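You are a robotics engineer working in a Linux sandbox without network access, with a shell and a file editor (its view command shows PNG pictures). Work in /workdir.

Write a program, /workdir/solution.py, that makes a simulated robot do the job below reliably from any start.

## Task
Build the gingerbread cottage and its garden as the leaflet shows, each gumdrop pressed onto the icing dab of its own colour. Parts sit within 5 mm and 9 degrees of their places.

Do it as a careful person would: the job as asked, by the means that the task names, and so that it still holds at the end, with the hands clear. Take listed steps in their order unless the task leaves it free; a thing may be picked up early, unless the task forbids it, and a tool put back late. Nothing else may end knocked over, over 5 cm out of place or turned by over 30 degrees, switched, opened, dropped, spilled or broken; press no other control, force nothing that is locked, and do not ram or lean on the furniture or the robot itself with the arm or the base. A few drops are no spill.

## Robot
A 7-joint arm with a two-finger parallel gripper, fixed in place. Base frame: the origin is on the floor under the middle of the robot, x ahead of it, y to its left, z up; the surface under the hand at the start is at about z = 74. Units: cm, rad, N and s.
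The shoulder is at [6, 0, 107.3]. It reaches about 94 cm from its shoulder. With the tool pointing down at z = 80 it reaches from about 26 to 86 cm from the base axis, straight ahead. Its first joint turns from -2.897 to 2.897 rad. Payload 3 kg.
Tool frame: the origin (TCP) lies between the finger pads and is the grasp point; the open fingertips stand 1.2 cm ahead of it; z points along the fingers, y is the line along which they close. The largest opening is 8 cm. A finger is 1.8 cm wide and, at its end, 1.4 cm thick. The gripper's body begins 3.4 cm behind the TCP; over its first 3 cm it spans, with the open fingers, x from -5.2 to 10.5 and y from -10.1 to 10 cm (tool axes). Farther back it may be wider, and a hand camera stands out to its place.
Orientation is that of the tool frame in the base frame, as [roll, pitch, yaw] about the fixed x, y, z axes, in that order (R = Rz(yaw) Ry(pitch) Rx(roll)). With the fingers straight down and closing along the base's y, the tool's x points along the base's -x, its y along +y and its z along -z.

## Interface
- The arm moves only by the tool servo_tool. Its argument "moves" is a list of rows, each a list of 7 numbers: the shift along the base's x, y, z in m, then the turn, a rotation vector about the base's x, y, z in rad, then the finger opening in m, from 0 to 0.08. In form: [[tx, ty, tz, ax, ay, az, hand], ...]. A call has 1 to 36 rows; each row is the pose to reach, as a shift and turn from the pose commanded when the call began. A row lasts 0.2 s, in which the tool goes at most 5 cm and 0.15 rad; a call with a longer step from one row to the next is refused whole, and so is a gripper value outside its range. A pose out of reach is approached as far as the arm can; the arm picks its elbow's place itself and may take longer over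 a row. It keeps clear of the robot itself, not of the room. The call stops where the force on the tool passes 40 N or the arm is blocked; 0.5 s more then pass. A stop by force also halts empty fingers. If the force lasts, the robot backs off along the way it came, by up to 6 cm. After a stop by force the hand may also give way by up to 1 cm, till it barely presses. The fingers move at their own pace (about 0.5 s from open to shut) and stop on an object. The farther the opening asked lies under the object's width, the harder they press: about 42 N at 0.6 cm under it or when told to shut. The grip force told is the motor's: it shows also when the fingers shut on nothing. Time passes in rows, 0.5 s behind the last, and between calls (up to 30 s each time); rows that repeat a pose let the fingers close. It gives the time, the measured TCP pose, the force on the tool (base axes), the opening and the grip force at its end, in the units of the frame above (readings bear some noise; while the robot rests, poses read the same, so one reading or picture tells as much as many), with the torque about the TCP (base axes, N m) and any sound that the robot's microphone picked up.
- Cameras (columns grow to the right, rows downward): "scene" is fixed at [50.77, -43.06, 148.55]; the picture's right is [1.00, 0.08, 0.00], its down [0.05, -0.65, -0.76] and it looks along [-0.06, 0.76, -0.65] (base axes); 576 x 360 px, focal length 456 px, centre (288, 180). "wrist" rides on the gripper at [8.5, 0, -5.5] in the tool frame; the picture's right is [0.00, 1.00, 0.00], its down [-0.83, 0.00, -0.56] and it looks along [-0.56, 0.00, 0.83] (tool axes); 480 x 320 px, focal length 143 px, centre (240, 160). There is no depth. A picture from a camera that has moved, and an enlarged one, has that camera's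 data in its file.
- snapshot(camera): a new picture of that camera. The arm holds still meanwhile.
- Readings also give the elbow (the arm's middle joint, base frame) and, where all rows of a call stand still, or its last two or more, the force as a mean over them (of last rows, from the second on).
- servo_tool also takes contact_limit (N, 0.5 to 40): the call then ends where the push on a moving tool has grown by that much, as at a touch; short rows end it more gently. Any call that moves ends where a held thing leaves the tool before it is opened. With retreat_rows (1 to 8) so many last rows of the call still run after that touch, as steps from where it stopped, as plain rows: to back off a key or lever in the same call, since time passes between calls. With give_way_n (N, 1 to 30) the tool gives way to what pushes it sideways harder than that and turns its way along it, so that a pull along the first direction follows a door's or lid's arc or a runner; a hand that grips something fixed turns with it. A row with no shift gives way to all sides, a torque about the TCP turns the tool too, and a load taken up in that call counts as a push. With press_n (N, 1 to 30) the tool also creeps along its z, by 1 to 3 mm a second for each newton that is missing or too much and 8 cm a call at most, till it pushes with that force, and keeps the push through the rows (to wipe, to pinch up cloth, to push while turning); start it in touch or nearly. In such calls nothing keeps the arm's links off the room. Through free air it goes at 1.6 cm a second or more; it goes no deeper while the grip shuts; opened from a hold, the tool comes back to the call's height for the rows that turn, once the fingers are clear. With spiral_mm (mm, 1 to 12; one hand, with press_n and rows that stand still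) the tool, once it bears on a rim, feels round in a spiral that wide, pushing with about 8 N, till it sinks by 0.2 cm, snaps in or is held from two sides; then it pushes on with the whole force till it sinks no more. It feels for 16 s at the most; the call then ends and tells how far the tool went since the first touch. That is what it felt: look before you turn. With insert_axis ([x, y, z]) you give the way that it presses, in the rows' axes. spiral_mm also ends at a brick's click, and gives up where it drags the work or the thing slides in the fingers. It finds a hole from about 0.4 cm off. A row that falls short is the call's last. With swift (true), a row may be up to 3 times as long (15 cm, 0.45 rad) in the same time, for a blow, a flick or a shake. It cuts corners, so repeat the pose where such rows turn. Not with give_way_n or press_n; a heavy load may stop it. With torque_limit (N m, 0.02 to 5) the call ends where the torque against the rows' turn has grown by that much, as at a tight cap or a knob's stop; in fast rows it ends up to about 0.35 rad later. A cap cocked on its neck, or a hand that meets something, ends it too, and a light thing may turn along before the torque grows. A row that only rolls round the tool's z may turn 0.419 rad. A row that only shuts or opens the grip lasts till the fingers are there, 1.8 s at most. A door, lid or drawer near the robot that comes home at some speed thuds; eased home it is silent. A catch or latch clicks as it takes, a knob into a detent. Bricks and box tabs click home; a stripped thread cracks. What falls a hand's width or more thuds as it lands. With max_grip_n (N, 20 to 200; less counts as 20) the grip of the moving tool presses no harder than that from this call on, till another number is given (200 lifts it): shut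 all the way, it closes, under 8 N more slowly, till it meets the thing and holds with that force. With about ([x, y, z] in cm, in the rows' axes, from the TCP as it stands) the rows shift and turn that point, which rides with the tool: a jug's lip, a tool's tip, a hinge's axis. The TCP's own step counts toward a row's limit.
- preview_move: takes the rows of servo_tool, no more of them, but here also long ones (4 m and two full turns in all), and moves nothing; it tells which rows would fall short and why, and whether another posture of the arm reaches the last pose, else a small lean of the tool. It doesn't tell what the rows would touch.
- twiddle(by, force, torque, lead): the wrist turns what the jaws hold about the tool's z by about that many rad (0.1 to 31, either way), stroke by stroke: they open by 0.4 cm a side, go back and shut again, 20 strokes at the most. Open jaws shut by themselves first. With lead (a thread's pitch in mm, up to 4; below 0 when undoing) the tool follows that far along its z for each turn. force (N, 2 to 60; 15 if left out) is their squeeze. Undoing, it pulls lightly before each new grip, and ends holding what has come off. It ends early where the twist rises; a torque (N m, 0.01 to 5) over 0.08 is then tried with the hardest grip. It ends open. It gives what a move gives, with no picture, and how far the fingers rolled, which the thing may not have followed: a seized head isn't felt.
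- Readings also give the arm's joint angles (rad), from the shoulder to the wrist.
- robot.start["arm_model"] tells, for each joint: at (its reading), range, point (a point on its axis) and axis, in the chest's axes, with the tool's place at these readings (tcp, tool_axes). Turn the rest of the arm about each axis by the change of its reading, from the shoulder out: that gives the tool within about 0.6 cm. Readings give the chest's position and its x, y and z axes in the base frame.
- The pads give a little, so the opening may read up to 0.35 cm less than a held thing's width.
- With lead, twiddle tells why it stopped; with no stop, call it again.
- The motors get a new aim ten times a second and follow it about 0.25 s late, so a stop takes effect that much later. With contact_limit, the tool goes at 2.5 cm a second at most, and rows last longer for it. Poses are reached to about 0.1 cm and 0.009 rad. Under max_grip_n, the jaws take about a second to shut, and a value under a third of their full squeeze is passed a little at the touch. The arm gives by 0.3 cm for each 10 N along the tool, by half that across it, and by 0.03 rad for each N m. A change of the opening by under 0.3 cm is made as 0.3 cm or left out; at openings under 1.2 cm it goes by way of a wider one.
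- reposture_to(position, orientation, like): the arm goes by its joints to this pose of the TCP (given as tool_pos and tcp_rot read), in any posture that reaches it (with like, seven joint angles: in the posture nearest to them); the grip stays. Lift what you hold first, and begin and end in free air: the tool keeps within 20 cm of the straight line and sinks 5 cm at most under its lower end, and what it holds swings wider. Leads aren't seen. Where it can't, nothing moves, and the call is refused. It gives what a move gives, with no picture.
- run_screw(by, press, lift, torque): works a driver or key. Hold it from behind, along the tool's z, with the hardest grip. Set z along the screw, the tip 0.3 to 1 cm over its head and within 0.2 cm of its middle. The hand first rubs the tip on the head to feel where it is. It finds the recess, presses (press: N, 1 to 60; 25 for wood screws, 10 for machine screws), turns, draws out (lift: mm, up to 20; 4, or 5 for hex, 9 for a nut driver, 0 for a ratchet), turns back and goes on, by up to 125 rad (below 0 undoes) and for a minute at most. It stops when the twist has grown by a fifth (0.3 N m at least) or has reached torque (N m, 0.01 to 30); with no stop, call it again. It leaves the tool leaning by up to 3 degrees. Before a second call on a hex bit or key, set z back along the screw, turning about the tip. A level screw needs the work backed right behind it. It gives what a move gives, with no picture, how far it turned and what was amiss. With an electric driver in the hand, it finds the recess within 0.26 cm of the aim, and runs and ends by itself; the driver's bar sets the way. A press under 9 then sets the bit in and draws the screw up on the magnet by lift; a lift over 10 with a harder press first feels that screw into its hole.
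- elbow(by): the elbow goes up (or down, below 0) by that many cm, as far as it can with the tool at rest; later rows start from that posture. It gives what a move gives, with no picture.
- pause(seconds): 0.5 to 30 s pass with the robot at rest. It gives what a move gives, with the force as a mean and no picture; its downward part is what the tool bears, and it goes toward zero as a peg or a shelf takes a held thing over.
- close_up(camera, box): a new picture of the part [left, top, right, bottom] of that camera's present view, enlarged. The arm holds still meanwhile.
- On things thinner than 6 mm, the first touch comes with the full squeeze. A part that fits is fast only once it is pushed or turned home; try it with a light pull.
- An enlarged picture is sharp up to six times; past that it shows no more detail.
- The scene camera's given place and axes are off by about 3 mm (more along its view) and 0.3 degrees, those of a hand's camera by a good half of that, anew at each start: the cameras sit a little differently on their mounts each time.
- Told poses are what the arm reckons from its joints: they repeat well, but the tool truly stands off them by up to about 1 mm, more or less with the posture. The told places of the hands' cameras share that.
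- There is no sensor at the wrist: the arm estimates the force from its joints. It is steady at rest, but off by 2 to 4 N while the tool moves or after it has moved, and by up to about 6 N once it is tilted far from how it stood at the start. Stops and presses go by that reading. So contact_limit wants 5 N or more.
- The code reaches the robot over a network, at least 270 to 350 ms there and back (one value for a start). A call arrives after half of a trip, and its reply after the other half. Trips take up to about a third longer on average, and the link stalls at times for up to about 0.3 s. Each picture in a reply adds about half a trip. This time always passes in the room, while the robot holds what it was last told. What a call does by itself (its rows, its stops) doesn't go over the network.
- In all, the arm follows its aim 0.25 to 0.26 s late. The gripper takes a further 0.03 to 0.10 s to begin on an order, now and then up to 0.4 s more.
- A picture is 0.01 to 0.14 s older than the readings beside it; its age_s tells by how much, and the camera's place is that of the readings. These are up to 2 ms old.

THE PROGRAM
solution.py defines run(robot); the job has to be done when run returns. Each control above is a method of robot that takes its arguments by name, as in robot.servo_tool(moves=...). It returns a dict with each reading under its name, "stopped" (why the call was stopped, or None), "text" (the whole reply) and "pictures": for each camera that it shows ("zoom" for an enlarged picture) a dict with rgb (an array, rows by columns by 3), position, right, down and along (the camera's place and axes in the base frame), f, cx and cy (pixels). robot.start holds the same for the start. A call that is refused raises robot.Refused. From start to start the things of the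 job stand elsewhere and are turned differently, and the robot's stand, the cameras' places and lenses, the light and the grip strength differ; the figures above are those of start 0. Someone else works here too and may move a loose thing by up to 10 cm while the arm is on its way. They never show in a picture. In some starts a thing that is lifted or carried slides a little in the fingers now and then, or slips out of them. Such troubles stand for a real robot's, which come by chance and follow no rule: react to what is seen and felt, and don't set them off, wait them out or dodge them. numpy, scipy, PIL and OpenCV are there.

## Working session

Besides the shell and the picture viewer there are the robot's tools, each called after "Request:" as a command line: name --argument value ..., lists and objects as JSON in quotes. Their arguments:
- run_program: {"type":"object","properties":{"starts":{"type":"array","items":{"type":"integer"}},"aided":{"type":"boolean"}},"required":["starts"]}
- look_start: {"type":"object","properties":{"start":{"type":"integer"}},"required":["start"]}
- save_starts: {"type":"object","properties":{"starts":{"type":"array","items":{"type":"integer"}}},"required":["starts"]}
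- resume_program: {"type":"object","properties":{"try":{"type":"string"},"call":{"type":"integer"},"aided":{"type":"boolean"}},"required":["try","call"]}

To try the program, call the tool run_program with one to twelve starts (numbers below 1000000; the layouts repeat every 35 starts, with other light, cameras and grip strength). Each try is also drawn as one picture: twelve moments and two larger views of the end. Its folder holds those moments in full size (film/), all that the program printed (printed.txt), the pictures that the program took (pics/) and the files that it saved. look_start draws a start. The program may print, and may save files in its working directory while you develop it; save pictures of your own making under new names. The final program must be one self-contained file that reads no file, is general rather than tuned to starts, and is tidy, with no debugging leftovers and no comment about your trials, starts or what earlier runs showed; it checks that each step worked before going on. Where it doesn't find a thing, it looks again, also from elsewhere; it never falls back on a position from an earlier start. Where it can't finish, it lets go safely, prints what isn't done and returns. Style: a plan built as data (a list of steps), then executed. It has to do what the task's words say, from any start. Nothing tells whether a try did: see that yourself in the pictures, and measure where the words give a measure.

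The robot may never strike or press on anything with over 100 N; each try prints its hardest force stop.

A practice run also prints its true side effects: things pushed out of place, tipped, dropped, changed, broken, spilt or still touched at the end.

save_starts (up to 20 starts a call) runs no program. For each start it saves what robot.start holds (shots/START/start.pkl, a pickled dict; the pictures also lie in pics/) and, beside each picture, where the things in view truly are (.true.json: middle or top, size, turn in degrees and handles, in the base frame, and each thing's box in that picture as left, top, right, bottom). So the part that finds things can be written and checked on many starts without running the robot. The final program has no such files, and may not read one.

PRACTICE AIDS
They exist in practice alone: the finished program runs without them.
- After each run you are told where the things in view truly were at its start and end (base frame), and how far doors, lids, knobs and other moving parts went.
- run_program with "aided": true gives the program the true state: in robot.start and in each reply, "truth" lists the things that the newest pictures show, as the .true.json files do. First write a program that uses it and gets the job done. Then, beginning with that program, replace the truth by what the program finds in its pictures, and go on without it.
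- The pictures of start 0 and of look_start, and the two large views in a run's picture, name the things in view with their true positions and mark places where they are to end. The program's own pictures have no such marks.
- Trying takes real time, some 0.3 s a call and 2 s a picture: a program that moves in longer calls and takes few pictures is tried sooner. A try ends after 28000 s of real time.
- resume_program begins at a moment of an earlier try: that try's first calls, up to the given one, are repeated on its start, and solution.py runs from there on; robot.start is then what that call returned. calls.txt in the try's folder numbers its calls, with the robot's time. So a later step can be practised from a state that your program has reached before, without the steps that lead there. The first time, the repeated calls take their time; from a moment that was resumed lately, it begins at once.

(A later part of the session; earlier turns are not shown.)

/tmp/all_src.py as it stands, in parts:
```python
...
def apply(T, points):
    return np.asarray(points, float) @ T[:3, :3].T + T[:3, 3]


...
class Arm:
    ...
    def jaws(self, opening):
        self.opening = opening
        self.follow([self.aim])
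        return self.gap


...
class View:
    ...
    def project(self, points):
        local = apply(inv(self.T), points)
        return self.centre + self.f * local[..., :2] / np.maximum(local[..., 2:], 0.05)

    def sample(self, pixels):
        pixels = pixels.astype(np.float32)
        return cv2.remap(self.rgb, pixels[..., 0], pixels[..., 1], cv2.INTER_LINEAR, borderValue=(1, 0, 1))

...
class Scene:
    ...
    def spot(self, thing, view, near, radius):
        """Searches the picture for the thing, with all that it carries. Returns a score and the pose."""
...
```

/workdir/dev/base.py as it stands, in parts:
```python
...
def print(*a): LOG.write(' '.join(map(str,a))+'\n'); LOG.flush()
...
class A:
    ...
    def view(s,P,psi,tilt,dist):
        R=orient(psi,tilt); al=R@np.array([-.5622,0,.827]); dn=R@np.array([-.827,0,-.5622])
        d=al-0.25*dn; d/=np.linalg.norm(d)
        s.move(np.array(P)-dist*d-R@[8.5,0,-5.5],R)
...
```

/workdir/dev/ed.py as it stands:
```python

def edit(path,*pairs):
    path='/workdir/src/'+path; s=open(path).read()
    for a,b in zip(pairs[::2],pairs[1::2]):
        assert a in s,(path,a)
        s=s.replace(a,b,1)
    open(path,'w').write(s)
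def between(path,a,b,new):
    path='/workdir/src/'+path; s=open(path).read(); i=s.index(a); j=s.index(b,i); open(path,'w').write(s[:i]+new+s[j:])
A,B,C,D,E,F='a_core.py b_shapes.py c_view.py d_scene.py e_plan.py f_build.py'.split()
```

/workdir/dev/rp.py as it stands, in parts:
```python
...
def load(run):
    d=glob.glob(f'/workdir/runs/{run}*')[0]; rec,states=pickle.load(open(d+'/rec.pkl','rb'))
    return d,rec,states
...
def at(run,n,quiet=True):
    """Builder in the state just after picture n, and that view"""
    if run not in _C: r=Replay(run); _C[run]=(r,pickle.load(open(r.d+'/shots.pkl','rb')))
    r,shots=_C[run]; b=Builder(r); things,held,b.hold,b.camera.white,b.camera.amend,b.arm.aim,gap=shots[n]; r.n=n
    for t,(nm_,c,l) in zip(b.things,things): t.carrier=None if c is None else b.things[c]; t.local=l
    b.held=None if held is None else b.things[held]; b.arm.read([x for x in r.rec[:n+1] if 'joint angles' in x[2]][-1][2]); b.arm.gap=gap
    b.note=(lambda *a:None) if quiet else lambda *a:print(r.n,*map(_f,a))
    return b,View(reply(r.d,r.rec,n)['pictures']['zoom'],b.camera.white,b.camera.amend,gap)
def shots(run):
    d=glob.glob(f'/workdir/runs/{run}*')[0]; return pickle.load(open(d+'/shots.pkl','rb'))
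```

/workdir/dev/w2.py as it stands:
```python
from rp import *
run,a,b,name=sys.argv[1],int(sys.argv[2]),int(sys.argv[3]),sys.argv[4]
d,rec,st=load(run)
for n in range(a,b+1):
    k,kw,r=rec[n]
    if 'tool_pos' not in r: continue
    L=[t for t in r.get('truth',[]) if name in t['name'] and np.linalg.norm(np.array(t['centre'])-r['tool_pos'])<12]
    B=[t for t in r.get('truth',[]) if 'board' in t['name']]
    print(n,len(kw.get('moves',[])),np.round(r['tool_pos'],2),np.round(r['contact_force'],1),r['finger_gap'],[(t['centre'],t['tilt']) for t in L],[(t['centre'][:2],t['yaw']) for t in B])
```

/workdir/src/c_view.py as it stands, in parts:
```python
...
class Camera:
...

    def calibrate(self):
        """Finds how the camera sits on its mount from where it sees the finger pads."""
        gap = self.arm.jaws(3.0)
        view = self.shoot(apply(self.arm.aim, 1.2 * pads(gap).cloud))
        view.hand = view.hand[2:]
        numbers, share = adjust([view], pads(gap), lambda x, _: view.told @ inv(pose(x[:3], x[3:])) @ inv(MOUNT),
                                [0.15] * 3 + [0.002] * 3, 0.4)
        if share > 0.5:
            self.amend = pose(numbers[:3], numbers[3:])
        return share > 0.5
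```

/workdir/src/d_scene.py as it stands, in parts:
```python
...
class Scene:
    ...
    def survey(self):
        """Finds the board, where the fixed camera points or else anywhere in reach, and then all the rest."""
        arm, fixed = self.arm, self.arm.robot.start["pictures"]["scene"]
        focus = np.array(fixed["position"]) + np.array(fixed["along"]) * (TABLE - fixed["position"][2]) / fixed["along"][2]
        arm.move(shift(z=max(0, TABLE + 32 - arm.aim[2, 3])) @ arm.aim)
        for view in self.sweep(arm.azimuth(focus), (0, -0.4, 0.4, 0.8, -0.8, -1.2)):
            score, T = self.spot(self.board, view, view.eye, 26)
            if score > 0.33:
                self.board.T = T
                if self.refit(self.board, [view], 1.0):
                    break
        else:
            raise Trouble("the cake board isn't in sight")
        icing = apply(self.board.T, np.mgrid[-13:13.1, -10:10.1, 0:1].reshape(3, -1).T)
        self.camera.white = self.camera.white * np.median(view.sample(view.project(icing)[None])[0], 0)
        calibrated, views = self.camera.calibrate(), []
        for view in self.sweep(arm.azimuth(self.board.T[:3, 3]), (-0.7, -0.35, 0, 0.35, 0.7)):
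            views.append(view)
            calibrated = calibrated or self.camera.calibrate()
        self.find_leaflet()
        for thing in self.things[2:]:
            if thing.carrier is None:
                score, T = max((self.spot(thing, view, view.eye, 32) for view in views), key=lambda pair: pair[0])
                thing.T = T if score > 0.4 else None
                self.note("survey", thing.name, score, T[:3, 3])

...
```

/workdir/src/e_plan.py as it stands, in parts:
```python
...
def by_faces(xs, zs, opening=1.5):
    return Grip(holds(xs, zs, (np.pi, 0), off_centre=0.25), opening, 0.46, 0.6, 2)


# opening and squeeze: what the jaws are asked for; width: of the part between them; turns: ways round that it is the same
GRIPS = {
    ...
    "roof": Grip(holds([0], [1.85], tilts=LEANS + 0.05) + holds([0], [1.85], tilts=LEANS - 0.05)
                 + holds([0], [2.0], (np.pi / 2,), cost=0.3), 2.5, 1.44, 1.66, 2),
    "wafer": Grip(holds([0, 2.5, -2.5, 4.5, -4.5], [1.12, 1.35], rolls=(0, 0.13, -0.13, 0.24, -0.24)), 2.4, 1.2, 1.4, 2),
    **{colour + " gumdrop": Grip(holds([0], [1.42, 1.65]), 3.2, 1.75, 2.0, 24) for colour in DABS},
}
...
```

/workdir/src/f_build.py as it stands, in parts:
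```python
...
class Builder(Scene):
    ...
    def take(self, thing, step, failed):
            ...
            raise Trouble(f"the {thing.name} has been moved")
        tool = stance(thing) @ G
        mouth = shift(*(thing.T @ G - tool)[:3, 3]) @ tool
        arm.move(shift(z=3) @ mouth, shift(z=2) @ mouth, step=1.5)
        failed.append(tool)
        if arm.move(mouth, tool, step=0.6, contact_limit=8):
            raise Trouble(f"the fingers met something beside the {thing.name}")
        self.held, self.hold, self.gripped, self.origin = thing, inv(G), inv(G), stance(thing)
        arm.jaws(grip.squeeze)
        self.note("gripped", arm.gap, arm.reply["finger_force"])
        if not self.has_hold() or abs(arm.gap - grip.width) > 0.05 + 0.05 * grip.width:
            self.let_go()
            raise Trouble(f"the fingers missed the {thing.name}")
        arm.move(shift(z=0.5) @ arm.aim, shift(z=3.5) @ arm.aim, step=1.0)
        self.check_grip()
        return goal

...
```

```bash
cd /workdir/dev && python3 - <<'E'
from ed import *
edit(E,'opening, 0.46, 0.6, 2)','opening, (1.0, 0.46), 0.6, 2)',
 '2.5, 1.44, 1.66, 2)','2.5, (1.44,), 1.66, 2)','2.4, 1.2, 1.4, 2)','2.4, (1.2,), 1.4, 2)','3.2, 1.75, 2.0, 24)','3.2, (1.75,), 2.0, 24)',
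 '# opening and squeeze: what the jaws are asked for; width: of the part between them; turns: ways round that it is the same',
 '# opening and squeeze: what the jaws are asked for in turn (a short last stroke spares a biscuit);\n# width: of the part between them; turns: the ways round in which it is the same')
edit(F,'        arm.jaws(grip.squeeze)\n','        for opening in grip.squeeze:\n            arm.jaws(opening)\n')
edit(D,'''(0, -0.4, 0.4, 0.8, -0.8, -1.2)):
''','''(0, -0.4, 0.4, 0.8, -0.8, -1.2)):
            palest = view.rgb.min(2)
            self.camera.balance(view, view.rgb[palest >= np.percentile(palest, 97)])
''','''        self.camera.white = self.camera.white * np.median(view.sample(view.project(icing)[None])[0], 0)
''','''        self.camera.balance(view, view.sample(view.project(icing)[None])[0])
''')
edit(C,'''    def calibrate(self):''','''    def balance(self, view, whites):
        """Takes these colours of the picture as white, in it and from now on."""
        tint = np.median(whites, 0)
        view.rgb /= tint
        self.white = self.white * tint

    def calibrate(self):''')
E
cat > /tmp/a.py <<'E'
import sys; sys.path.insert(0,'/workdir/dev')
from rp import *
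for d in sorted(glob.glob('/workdir/runs/04[25]*'))+sorted(glob.glob('/workdir/runs/038*')):
    run=d.split('/')[-1]; n=sorted(shots(run))[0]; b,v=at(run,n)
    sc0,_=b.spot(b.board,v,v.eye,26)
    p=v.rgb.min(2); b.camera.balance(v,v.rgb[p>=np.percentile(p,97)]); sc,T=b.spot(b.board,v,v.eye,26)
    icing = apply(T, np.mgrid[-13:13.1, -10:10.1, 0:1].reshape(3, -1).T)
    print(run,round(sc0,2),round(sc,2),np.median(v.sample(v.project(icing)[None])[0],0),b.camera.white.round())
E
python3 /tmp/a.py; (python3 p1.py $(seq 0 17) > /tmp/p1a.txt 2>&1 &) ; (python3 p1.py $(seq 18 34) > /tmp/p1b.txt 2>&1 &)
```

```text
042_start115 0.66 0.66 [0.953 0.953 0.955] [182. 185. 183.]
042_start116 0.49 0.49 [0.945 0.94  0.942] [254. 250. 237.]
042_start117 0.55 0.58 [0.997 0.996 0.975] [255. 255. 254.]
042_start118 0.46 0.49 [0.992 0.981 0.972] [255. 255. 252.]
042_start119 0.51 0.51 [0.939 0.94  0.942] [232. 227. 220.]
042_start120 0.48 0.48 [0.936 0.934 0.931] [236. 232. 223.]
042_start121 0.41 0.42 [0.947 0.947 0.95 ] [223. 224. 220.]
042_start122 0.5 0.51 [0.991 0.952 0.945] [255. 254. 245.]
045_start123 0.56 0.59 [0.945 0.946 0.943] [220. 220. 219.]
045_start124 0.17 0.57 [0.937 0.938 0.94 ] [192. 218. 232.]
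045_start125 0.54 0.56 [0.962 0.961 0.959] [235. 228. 220.]
045_start126 0.57 0.58 [0.943 0.939 0.939] [206. 203. 197.]
045_start127 0.53 0.56 [0.956 0.962 0.963] [237. 226. 211.]
045_start132 0.58 0.62 [0.944 0.942 0.942] [215. 222. 222.]
045_start154 0.47 0.48 [0.95  0.951 0.952] [236. 235. 229.]
045_start156 0.43 0.45 [0.951 0.948 0.95 ] [206. 207. 205.]
038_start111 0.63 0.67 [0.93  0.928 0.929] [196. 189. 182.]
038_start112 0.55 0.55 [0.937 0.937 0.937] [206. 206. 199.]
038_start113 0.5 0.51 [0.936 0.935 0.935] [217. 212. 194.]
038_start114 0.49 0.52 [1.    1.    0.999] [255. 255. 255.]
```

```bash
cd /workdir && sed -n '/^17 /,/^37 /p' runs/045_start132/log.txt | cut -c1-220; python3 dev/w2.py 045_start132 23 31 "side wall" | cut -c1-200; python3 - <<'E'
import pickle,numpy as np
rec,_=pickle.load(open('/workdir/runs/045_start132/rec.pkl','rb'))
print(np.round(np.array(rec[28][1]['moves'])[:16,:3]*100,1).tolist()); print(rec[28][2]['text'][-700:]); print(rec[27][2]['clock'],rec[28][2]['clock'])
E
python3 dev/v1.py 045_start132 23-37 raw
```

```text
17 leaflet 0.555 [57.199 53.27 74.0] [202.89 209.004 209.184] [-0.035 -0.126 -0.353]
17 refit leaflet 0.962 [-0.101 0.329 0.025] [-0.0 0.0 0.001]
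17 survey big rack 0.615 [30.588 59.093 74.0]
17 survey small rack 0.643 [66.813 25.55 74.0]
17 survey roof 0.649 [20.733 41.611 74.0]
17 survey roof 0.606 [4.899 50.444 74.0]
17 survey wafer 0.558 [65.635 8.764 74.0]
17 survey red gumdrop 0.692 [53.363 9.55 74.0]
17 survey yellow gumdrop 0.765 [45.521 8.303 74.0]
17 survey green gumdrop 0.72 [82.363 15.65 74.0]
17 survey purple gumdrop 0.691 [36.321 16.603 74.0]
17 === STEP wall clock 36.7
19 spot big rack 0.733 [0.0 -0.25 0.0]
19 refit big rack 0.826 [-0.039 0.114 -0.002] [-0.0 0.0 -0.012]
19 choose wall 0.342 [0.0 -0.0 7.05] -0.0 1.0
23 refit wall 0.992 [0.045 0.132 -0.009] [0.009 -0.001 -0.003]
26 gripped 0.58 4.5
28 STOP stopped in row 13: the held thing left the tool; the commanded pose is now the measured one [-0.3, -0.2, 0.0]
28 trouble the arm was stopped on its way (stopped in row 13: the held thing left the tool; the commanded pose is now the measured one)
33 spot big rack 0.634 [0.0 0.0 0.002]
33 refit big rack 0.824 [0.041 0.118 -0.001] [-0.0 0.0 -0.011]
35 refit big rack 0.972 [-0.035 0.005 -0.002] [-0.0 -0.0 -0.0]
37 refit big rack 0.918 [0.055 -0.034 0.002] [0.0 -0.0 -0.0]
24 2 [32.35 53.72 83.85] [0.3 1.2 0.9] 1.49 [([31.0, 57.3, 78.2], 0), ([32.3, 53.7, 78.2], 0)] [([45.8, 38.3], -136.0)]
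25 5 [32.43 53.8  81.77] [-0.8  0.2  0.6] 1.49 [([31.0, 57.3, 78.2], 0), ([32.3, 53.7, 78.2], 0)] [([45.8, 38.3], -136.0)]
26 1 [32.43 53.79 81.79] [-0.1  0.4  0.6] 0.58 [([31.0, 57.3, 78.2], 0), ([32.3, 53.7, 78.3], 0)] [([45.8, 38.3], -136.0)]
27 4 [32.41 53.74 85.38] [ 0.   0.6 -2.5] 0.58 [([31.0, 57.3, 78.2], 0), ([32.2, 53.7, 81.8], 0)] [([45.8, 38.3], -136.0)]
28 15 [51.95 43.84 87.3 ] [-0.3 -0.2  0. ] 0.41 [([48.7, 46.3, 79.5], 2)] [([45.8, 38.3], -136.0)]
29 2 [51.94 43.82 89.3 ] [-0.6  0.6 -2.4] 0.41 [([48.7, 46.4, 79.5], 1)] [([45.8, 38.3], -136.0)]
30 1 [51.95 43.83 89.29] [-0.5  0.6 -2.2] 1.49 [([48.7, 46.4, 79.5], 1)] [([45.8, 38.3], -136.0)]
31 4 [51.95 43.8  93.27] [ 0.   1.6 -3.1] 1.49 [] [([45.8, 38.3], -136.0)]
[[0.0, 0.0, 2.0], [0.0, 0.0, 2.0], [1.1, -0.3, 2.0], [3.2, -1.0, 2.0], [5.4, -1.8, 2.0], [7.5, -2.7, 2.0], [9.6, -3.7, 2.0], [11.6, -4.8, 2.0], [13.7, -5.9, 2.0], [15.7, -7.1, 2.0], [17.7, -8.5, 2.0], [19.6, -9.8, 2.0], [21.5, -11.3, 2.0], [22.4, -12.1, 2.0], [22.4, -12.1, 1.5]]
clock: 68.5
tool_pos: [51.95, 43.84, 87.3]
tcp_rot: [-3.135, 0.068, -0.656]
contact_force: [-0.3, -0.2, 0.0]
ft_torque: [0.1, 0.03, -0.04]
finger_gap: 0.41
finger_force: 0.0
joint angles: [0.48, 0.536, 0.288, 1.883, -0.113, 0.75, -1.67]
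elbow: [25.29, 12.69, 130.41]
joints allow a turn about the tool's z of: [4.363, -2.443]
chest position: [-0.02, -0.01, 107.3]
chest axes: [[1.0, -0.0001, 0.0], [0.0001, 1.0, -0.0001], [0.0, 0.0001, 1.0]]
stopped in row 13: the held thing left the tool; the commanded pose is now the measured one
65.0 68.5
```

View /workdir/runs/045_start132/film.png

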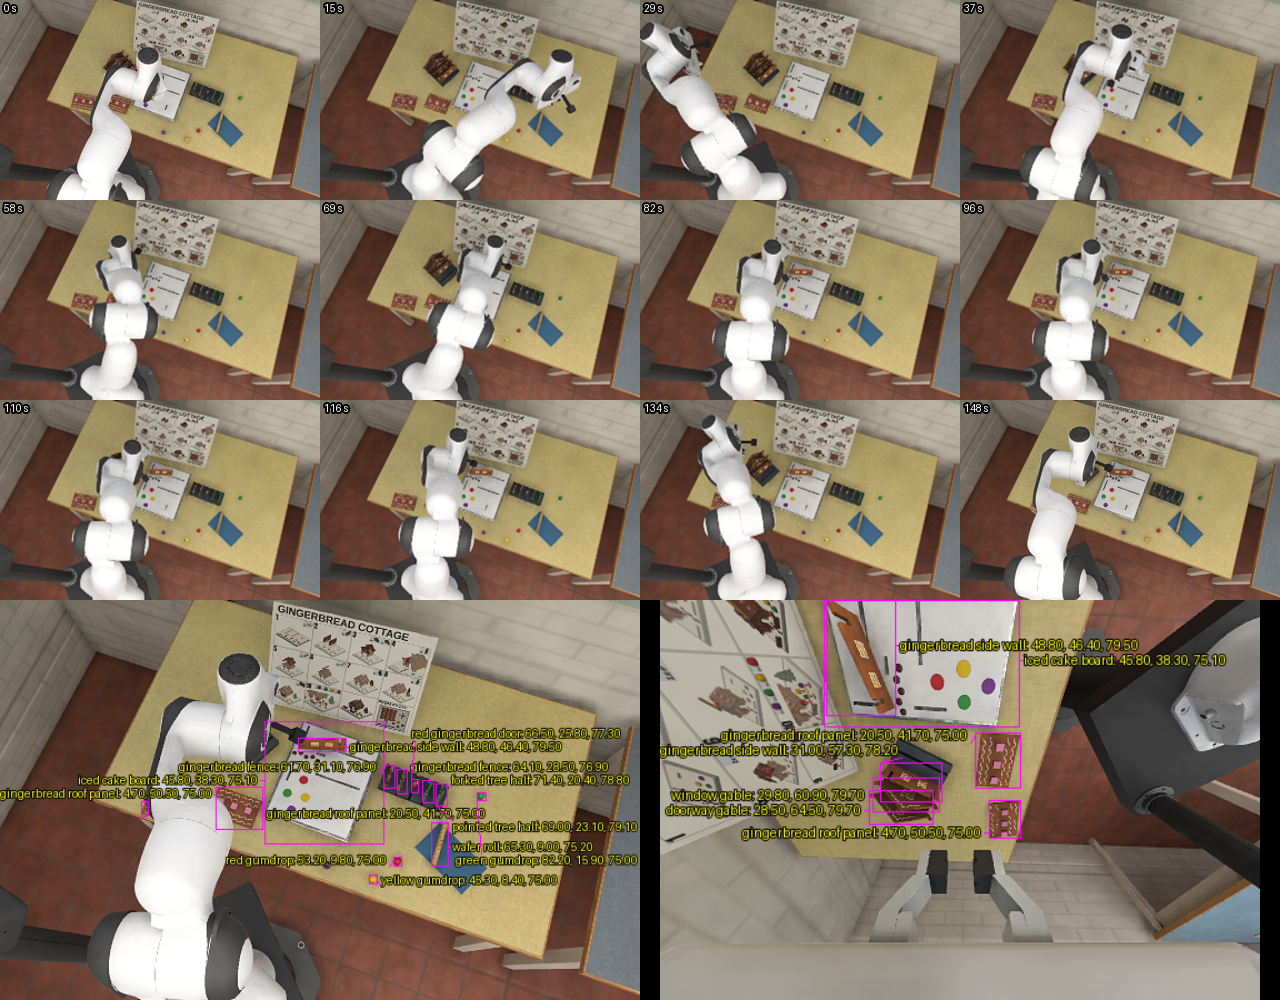

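```bash
sleep 420; cat /tmp/p1a.txt /tmp/p1b.txt
```

```text
0(0.5): door[0.15far 0.1/0.5 0.3/1.0 x0.6] fence[0.45 1.0/0.4 1.7/1.6 x-2.3 t9] fence[-0.45 0.3/1.1 1.7/1.2 x0.9] the red gumdrop can't be reached r=72 rel=-147
1(0.8): door[0.15far 0.0/0.5 0.3/1.0 x0.6] wafer[-0.24 -0.1/2.5 0.2/3.0] fence[0.45far 0.6/2.6 1.5/0.9 x0.9 t8] fence[0.45far 1.2/2.5 1.5/1.0 x0.9] red g[0.30 0.5/2.6 0.8/0.5]
2(0.7): wafer[-0.45 0.1/0.3 0.4/3.0] fence[-0.45 0.6/2.6 1.5/0.9 x0.9] fence[0.30far 1.6/3.0 1.8/0.6 x0.8 t8] red g[0.45 0.4/0.8 0.7/0.6]
3(0.8): fence[-0.30 0.8/3.0 1.5/0.9 x1.6 t9] fence[-0.45 1.2/3.0 1.5/1.0 x0.9] red g[0.30 0.5/3.0 0.8/0.5]
4(1.0): door[0.15far 0.0/0.5 0.3/1.0 x0.6] fence[0.30far 0.8/3.0 1.5/0.9 x1.6 t8] fence[-0.45 1.2/1.7 1.5/1.0 x0.9]
5(1.0): fence[-0.30 0.8/3.0 1.5/0.9 x1.6] fence[0.45far 1.2/1.8 1.5/1.0 x0.9 t9] red g[0.30 0.5/1.6 0.8/0.5]
6(0.9): door[0.15far 0.0/0.5 0.3/1.0 x0.6] fence[0.30far 0.8/3.0 1.5/0.9 x1.6 t9] fence[-0.15 1.7/2.0 1.9/0.7 x1.5] red g[0.30 1.0/3.0 0.8/0.5 t8]
7(1.0): fence[0.45far 0.6/2.6 1.5/0.9 x0.9] fence[-0.45 1.2/3.0 1.5/1.0 x0.9] red g[0.30 0.5/3.0 0.8/0.5]
8(0.8): door[0.15far 0.0/0.5 0.3/1.0 x0.6] wafer[-0.24 -0.1/0.4 0.2/3.0] fence[0.30far 0.8/2.7 1.5/0.5 x0.8 t9] fence[-0.45 1.2/3.0 1.5/1.0 x0.9] red g[0.30 0.5/2.9 0.8/0.5]
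9(0.8): door[0.15far 0.0/0.5 0.3/1.0 x0.6] fence[-0.30 0.8/2.7 1.5/0.4 x0.8 t8] fence[-0.30 1.3/1.7 1.5/0.6 x0.8] red g[0.30 1.0/3.0 0.8/0.5]
10(0.8): fence[-0.45 0.6/2.6 1.5/0.9 x0.9] fence[-0.45 1.2/3.0 1.5/1.0 x0.9] red g[0.30 1.0/1.7 0.8/0.5 t8]
11(1.0): fence[0.45far 0.6/2.6 1.5/0.9 x0.9 t10] fence[-0.30 1.3/1.1 1.5/0.6 x0.8] red g[0.30 0.5/3.0 0.8/0.5]
12(1.0): fence[-0.45 0.6/2.6 1.5/0.9 x0.9] fence[-0.15 1.7/3.0 1.9/0.7 x1.5 t9] red g[0.30 0.5/3.0 0.8/0.5]
13(0.9): door[0.15far 0.0/0.5 0.3/1.0 x0.6] fence[-0.30 0.9/3.0 1.8/0.5 x0.8] fence[0.30far 1.6/2.4 1.8/0.6 x0.8 t9] red g[0.30 0.5/2.2 0.8/0.5 t8]
14(0.8): fence[0.30far 0.8/3.0 1.5/0.9 x1.6 t9] fence[-0.45 1.2/1.4 1.5/1.0 x0.9] red g[0.30 0.5/2.1 0.8/0.5]
15(0.7): fence[-0.45 0.6/2.6 1.5/0.9 x0.9] fence[0.45far 1.2/3.0 1.5/1.0 x0.9 t10] red g[0.30 0.5/2.7 0.8/0.5]
16(1.0): fence[-0.45 0.6/2.6 1.5/0.9 x0.9] fence[-0.30 1.3/3.0 1.5/0.6 x0.8] red g[0.30 0.5/1.0 0.8/0.5 t9]
17(0.9): fence[0.30far 0.8/2.6 1.5/0.9 x1.6 t9] fence[-0.30 1.3/0.9 1.5/1.5 x2.3] red g[0.30 0.5/3.0 0.8/0.5]
18(0.7): door[-0.00far 0.0/0.4 0.1/0.4 x0.6] fence[-0.00far 1.0/3.0 2.0/0.4 x2.2 t11] fence[-0.45 1.2/2.7 1.5/1.0 x0.9] red g[0.30 0.5/3.0 0.8/0.5]
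19(0.7): fence[0.75far 0.9/3.0 1.4/1.1 x2.4 t16] fence[0.30far 1.6/3.0 1.8/0.3 x0.8 t17] red g[0.30 0.5/2.7 0.8/0.5]
20(1.0): fence[0.15 1.0/2.9 1.9/-0.4 x2.2 t18] fence[-0.45 1.2/3.0 1.5/1.0 x0.9] red g[0.30 0.4/1.2 0.8/0.5]
21(1.0): fence[0.45far 0.6/2.6 1.5/0.9 x0.9 t9] fence[-0.45 1.2/1.7 1.5/1.0 x0.9] red g[0.30 0.5/3.0 0.8/0.5]
22(0.8): fence[-0.30 0.8/3.0 1.5/0.9 x1.6] fence[-0.45 1.2/3.0 1.5/1.0 x0.9] red g[0.30 0.5/2.6 0.8/0.5]
23(0.8): fence[0.45far 0.6/2.6 1.5/0.9 x0.9 t10] fence[-0.45 1.2/3.0 1.5/1.0 x0.9] red g[0.30 0.5/3.0 0.8/0.5]
24(0.9): fence[-0.30 0.8/3.0 1.5/0.9 x1.6] fence[-0.30 1.3/3.0 1.5/0.6 x0.8] red g[0.30 0.5/2.6 0.8/0.5]
25(0.7): fence[0.30far 0.8/3.0 1.5/0.9 x1.6 t9] fence[-0.45 1.2/3.0 1.5/1.0 x0.9] red g[0.30 0.5/3.0 0.8/0.5]
26(0.1): fence[-0.30 0.8/3.0 1.5/0.9 x1.6 t8] fence[-0.45 1.2/3.0 1.5/1.0 x0.9] red g[0.30 1.0/3.0 0.8/0.5 t8]
27(0.8): fence[0.30far 0.8/-0.1 1.5/0.9 x1.6 t11] fence[0.45 1.3/-0.3 1.5/1.7 x-2.3] red g[0.30 0.5/3.0 0.8/0.5]
28(1.0): the forked tree can't be reached r=89 rel=59 the pointed tree can't be reached r=86 rel=58 fence[-0.15 0.8/3.0 1.7/0.4 x1.5 t10] fence[-0.45 1.2/1.6 1.5/1.0 x0.9] red g[0.30 0.5/2.1 0.8/0.5]
29(0.3): fence[0.30far 0.8/1.0 1.5/0.4 x0.8 t10] fence[-0.45 1.2/1.6 1.5/1.0 x0.9] red g[0.30 0.5/1.3 0.8/0.5] green[-0.30 -0.1/-0.0 0.7/1.5]
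30(0.8): fence[0.45far 0.6/2.6 1.5/0.9 x0.9 t8] fence[-0.45 1.2/2.9 1.5/1.0 x0.9] red g[0.30 0.5/2.6 0.8/0.5]
31(0.9): door[0.15far 0.1/0.5 0.3/1.0 x0.6] fence[0.15 1.0/2.9 1.9/-0.4 x2.2 t14] fence[-0.45 1.2/0.6 1.5/1.0 x0.9] red g[0.30 0.5/3.0 0.8/0.5]
32(0.9): door[-0.00far 0.0/0.4 0.1/0.4 x0.6] fence[-0.00far 1.0/3.0 2.0/0.4 x2.2 t12] fence[-0.15 1.7/0.7 1.9/0.7 x1.5] red g[0.30 0.5/3.0 0.8/0.5]
33(0.7): fence[0.45far 0.6/2.6 1.5/0.9 x0.9 t9] fence[-0.45 1.2/2.9 1.5/1.0 x0.9] red g[0.30 0.5/2.6 0.8/0.5]
34(1.0): fence[-0.45 0.6/2.6 1.5/0.9 x0.9] fence[-0.30 1.6/3.0 1.8/0.6 x0.8] red g[0.30 0.5/1.1 0.8/0.5]
```

```bash
cd /workdir/dev && cat p3.py && python3 p3.py 0 20 31 27 28 29 && python3 p4.py 20 && python3 p4.py 31
```

```text
from p1 import *
ims=[]
for s in map(int,sys.argv[1:]):
    b=scene(s); im=np.full((500,500,3),255,np.uint8); c=b.board.T[:2,3]
    P=lambda p:(int(250+5*(p[0]-c[0])),int(250-5*(p[1]-c[1])))
    def dots(cl,col):
        for p in cl: cv2.circle(im,P(p),1,col,-1)
    for step in PLAN[:10]:
        th=next(t for t in b.things if t.name==step.part and t.carrier is not b.board)
        if 'tree' in th.name: dots(th.cloud,(0,160,0))
        th.carrier,th.local,th.placed=b.board,step.goal,True
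    for t in b.others(): dots(t.cloud[::(3 if t.kind in('board','rack') else 1)],(255,0,0) if t.name=='fence' else (0,0,0) if t.kind=='leaflet' else (200,200,200) if t.kind in('board','rack') else (150,100,50))
    for st in PLAN[10:12]: dots(apply(b.board.T@st.goal,SHAPES['fence'].cloud),(0,0,255))
    for r in (79,84,87): cv2.circle(im,P(b.arm.shoulder),r*5,(0,200,200))
    cv2.line(im,P(b.arm.shoulder),P(c),(0,200,200)); cv2.putText(im,str(s),(5,20),0,.7,(0,0,0)); ims.append(im)
Image.fromarray(np.hstack(ims)).save('/workdir/pics/m.png')
[[-2.862 -1.728 -2.862  0.105 -2.862 -0.576 -3.648]
 [ 2.862  1.728  2.862  3.037  2.862  3.124  2.077]]
fence 3.6 to -10.0
  3.00 -0.22 [2.2 0.  3.9] tilt -0.15 -1 skipped [135, 315]
  2.85 -0.22 [2.2 0.  3.9] tilt 0.15 1 skipped [137, 315]
fence 7.2 to -10.0
  3.00 -0.22 [2.2 0.  3.9] tilt -0.15 -1 skipped [149, 305]
  3.00 -0.22 [2.2 0.  3.9] tilt -0.15 -1 skipped [149, 305]
[[-2.862 -1.728 -2.862  0.105 -2.862 -0.576 -3.648]
 [ 2.862  1.728  2.862  3.037  2.862  3.124  2.077]]
fence 3.6 to -10.0
  3.00 -0.22 [2.2 0.  3.9] tilt -0.15 -1 skipped [80, 22]
  3.00 -0.22 [2.2 0.  3.9] tilt -0.15 -1 skipped [80, 22]
fence 7.2 to -10.0
  -0.01 -0.22 [2.2 0.  3.9] tilt -0.15 -1 skipped [44, 20]
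  -0.01 -0.22 [2.2 0.  3.9] tilt 0.15 1 skipped [44, 20]
```

View /workdir/pics/m.png

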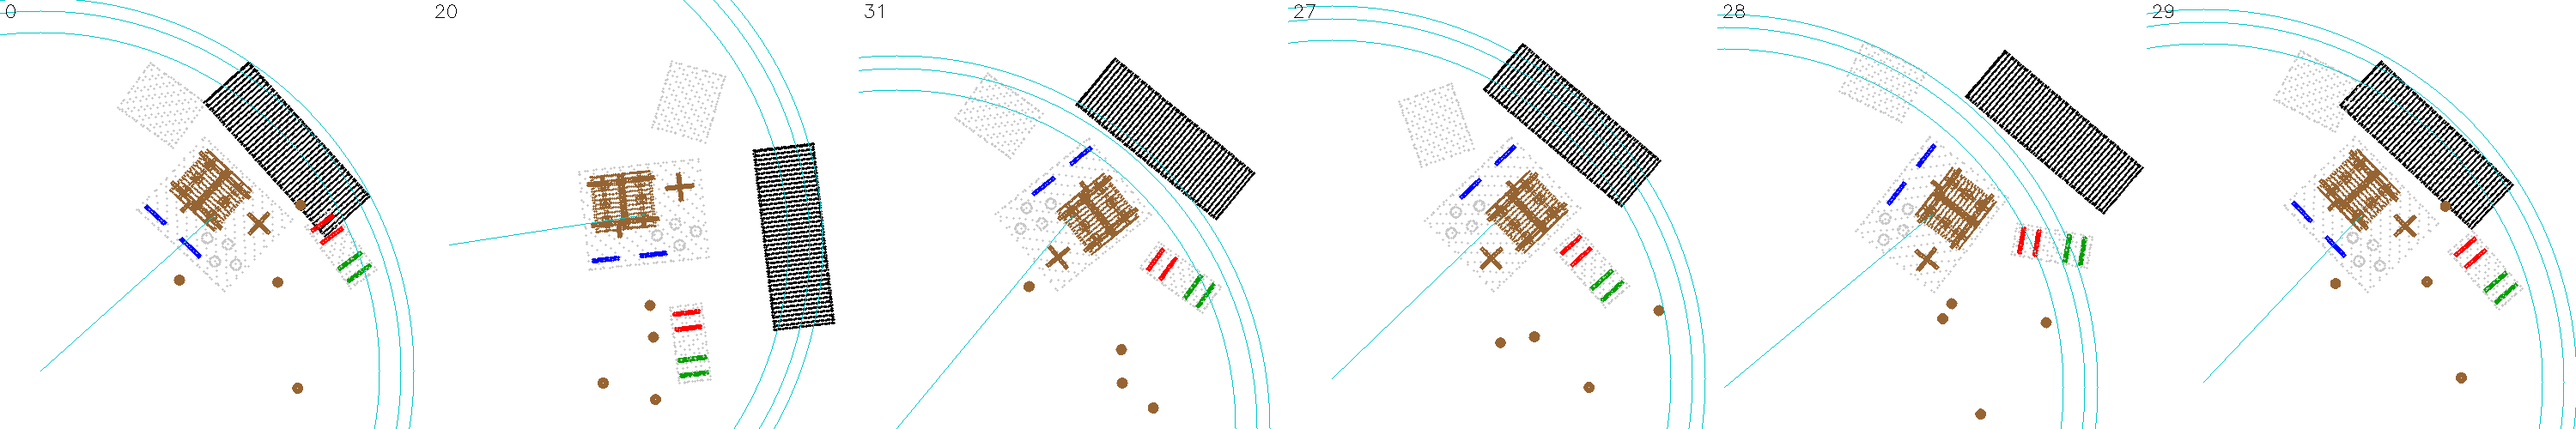

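```bash
cd /workdir && sed -n '/^261 ===/,/^298 /p' runs/045_start127/log.txt | cut -c1-200; python3 dev/w2.py 045_start127 267 292 "forked" | cut -c1-150;  python3 - <<'E'
import pickle,numpy as np
rec,_=pickle.load(open('/workdir/runs/045_start127/rec.pkl','rb'))
for n in (269,270,271,288,289,290): print(n,rec[n][2].get('tcp_rot'),rec[n][2].get('joint angles'),[(t['centre'],t['yaw'],t['tilt']) for t in rec[n][2].get('truth',[]) if 'tree' in t['name']])
E
```

```text
261 === STEP forked tree clock 551.7
263 spot small rack 0.696 [0.0 0.0 -0.005]
263 refit small rack 0.955 [-0.004 0.045 0.005] [0.0 0.0 0.008]
263 choose forked tree 0.526 [-0.0 0.0 7.9] -0.0 -1.0
267 refit forked tree 0.929 [0.061 0.023 -0.009] [0.006 -0.001 0.007]
270 gripped 0.59 8.5
274 refit board 0.995 [0.001 -0.019 0.006] [-0.0 0.0 -0.0]
274 site 1.0 [0.007 0.012 -0.0 -0.0]
274 sight True 0.0 0.904 [-0.001 -0.0 -0.003] [-0.001 0.002 -0.002 0.017]
277 gauge None 0.011 [0.2 -0.5 2.3]
280 site 0.688 [-0.022 0.02 0.007 0.0]
280 sight True 0.0 0.911 [-0.001 0.004 -0.004] [-0.005 0.001 -0.008 0.009]
284 site 0.0 [0.0 0.0 0.0 0.0]
284 sight True 0.0 0.983 [-0.0 0.005 -0.003] [-0.005 0.002 -0.009 0.017]
284 entry [0.029 0.028 -0.008] 0.043
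285 STOP stopped in row 13: the force on the tool changed by as much as was asked; the commanded pose now lie [-2.6, -0.1, 1.7]
285 stage STOP 0.527 -0.6 [-0.519 0.147 -0.527]
286 trouble the forked tree doesn't go into its place
290 STOP stopped in row 5: the force on the tool changed by as much as was asked; the commanded pose now lies [0.0, 0.4, 2.7]
294 spot small rack 0.63 [0.0 0.0 -0.005]
294 refit small rack 0.929 [0.007 0.006 0.005] [-0.0 0.0 0.008]
296 refit small rack 0.818 [0.006 -0.042 -0.003] [0.0 -0.0 -0.0]
298 refit small rack 0.852 [-0.015 -0.012 0.001] [0.0 0.0 -0.0]
268 2 [77.42 17.06 84.69] [-1.5  0.3  0. ] 1.5 [([77.3, 17.0, 78.8], 0)] [([48.2, 36.4], 54.0)]
269 5 [77.37 17.08 82.65] [-1.   2.  -0.4] 1.5 [([77.3, 17.0, 78.8], 0)] [([48.2, 36.4], 54.0)]
270 1 [77.37 17.08 82.66] [-1.1  1.9 -0.3] 0.59 [([77.3, 17.0, 78.8], 0)] [([48.2, 36.4], 54.0)]
271 4 [77.42 17.1  86.23] [-0.3  1.1 -0.2] 0.59 [([77.3, 17.0, 82.4], 0)] [([48.2, 36.4], 54.0)]
272 35 [53.56 42.71 96.38] [-1.4  1.1  1.7] 0.59 [([54.1, 43.3, 92.6], 11)] [([48.2, 36.4], 54.0)]
273 7 [48.24 45.7  96.79] [-1.3  0.7  0.6] 0.59 [([48.8, 46.4, 93.0], 12)] [([48.2, 36.4], 54.0)]
275 8 [49.93 46.23 86.05] [-1.1  0.6  1. ] 0.59 [([50.0, 46.3, 82.2], 0)] [([48.2, 36.4], 54.0)]
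276 3 [49.94 46.21 85.  ] [-0.8  1.4  3.5] 0.59 [([50.0, 46.3, 81.1], 0)] [([48.2, 36.4], 54.0)]
277 7 [49.89 46.21 83.91] [ 0.2 -0.5  2.3] 0.59 [([50.0, 46.3, 80.0], 0)] [([48.2, 36.4], 54.0)]
278 2 [49.91 46.22 84.41] [-1.5  1.1  1.1] 0.59 [([50.0, 46.3, 80.5], 0)] [([48.2, 36.4], 54.0)]
281 2 [48.15 45.67 84.92] [-3.6  1.5  1.2] 0.59 [([48.7, 46.4, 81.2], 12)] [([48.2, 36.4], 54.0)]
282 2 [48.11 45.69 84.36] [-0.5  1.8  2.3] 0.59 [([48.7, 46.4, 80.6], 12)] [([48.2, 36.4], 54.0)]
285 14 [48.65 46.35 83.73] [-2.6 -0.1  1.7] 0.59 [([48.9, 46.7, 79.9], 5)] [([48.2, 36.4], 54.0)]
286 2 [48.6  46.37 84.33] [-0.7  2.5  0.1] 0.59 [([48.8, 46.7, 80.5], 5)] [([48.2, 36.4], 54.0)]
287 2 [48.68 46.34 86.32] [-2.   1.8  1.6] 0.59 [([48.9, 46.6, 82.5], 5)] [([48.2, 36.4], 54.0)]
288 31 [73.97 22.99 95.48] [-0.6  1.4  2.8] 0.59 [([73.9, 22.8, 91.7], 1)] [([48.2, 36.4], 54.0)]
289 9 [77.24 17.25 85.49] [1.4 0.7 2.4] 0.59 [([77.1, 17.1, 81.7], 1)] [([48.2, 36.4], 54.0)]
290 6 [77.24 17.26 83.83] [0.  0.4 2.7] 0.59 [([77.1, 17.1, 80.0], 2)] [([48.2, 36.4], 54.0)]
291 1 [77.23 17.27 83.83] [-1.1  0.9  1.9] 1.48 [([77.1, 16.9, 80.0], 3)] [([48.2, 36.4], 54.0)]
292 4 [77.25 17.28 87.8 ] [-2.   3.2  1.1] 1.48 [] [([48.2, 36.4], 54.0)]
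269 [3.14, 0.0, -2.469] [0.293, 0.88, -0.077, 1.374, 0.079, 0.894, -0.476] [([77.3, 17.0, 78.8], 38.0, 0), ([75.1, 19.8, 79.1], 38.0, 0)]
270 [3.14, 0.0, -2.469] [0.293, 0.88, -0.077, 1.374, 0.077, 0.894, -0.476] [([77.3, 17.0, 78.8], 38.0, 0), ([75.1, 19.8, 79.1], 38.0, 0)]
271 [3.14, 0.0, -2.469] [0.293, 0.822, -0.077, 1.379, 0.072, 0.946, -0.475] [([77.3, 17.0, 82.4], 38.0, 0), ([75.1, 19.8, 79.1], 38.0, 0)]
288 [-3.135, 0.007, -1.951] [0.311, 0.632, 0.021, 1.457, -0.014, 1.044, -0.855] [([73.9, 22.8, 91.7], 68.0, 1), ([75.1, 19.8, 79.1], 38.0, 0)]
289 [3.14, 0.007, -2.459] [0.281, 0.824, -0.059, 1.395, 0.059, 0.918, -0.476] [([77.1, 17.1, 81.7], 39.0, 1), ([75.1, 19.8, 79.1], 38.0, 0)]
290 [3.14, 0.007, -2.459] [0.279, 0.852, -0.056, 1.391, 0.059, 0.895, -0.476] [([77.1, 17.1, 80.0], 39.0, 2), ([75.1, 19.8, 79.1], 38.0, 0)]
```

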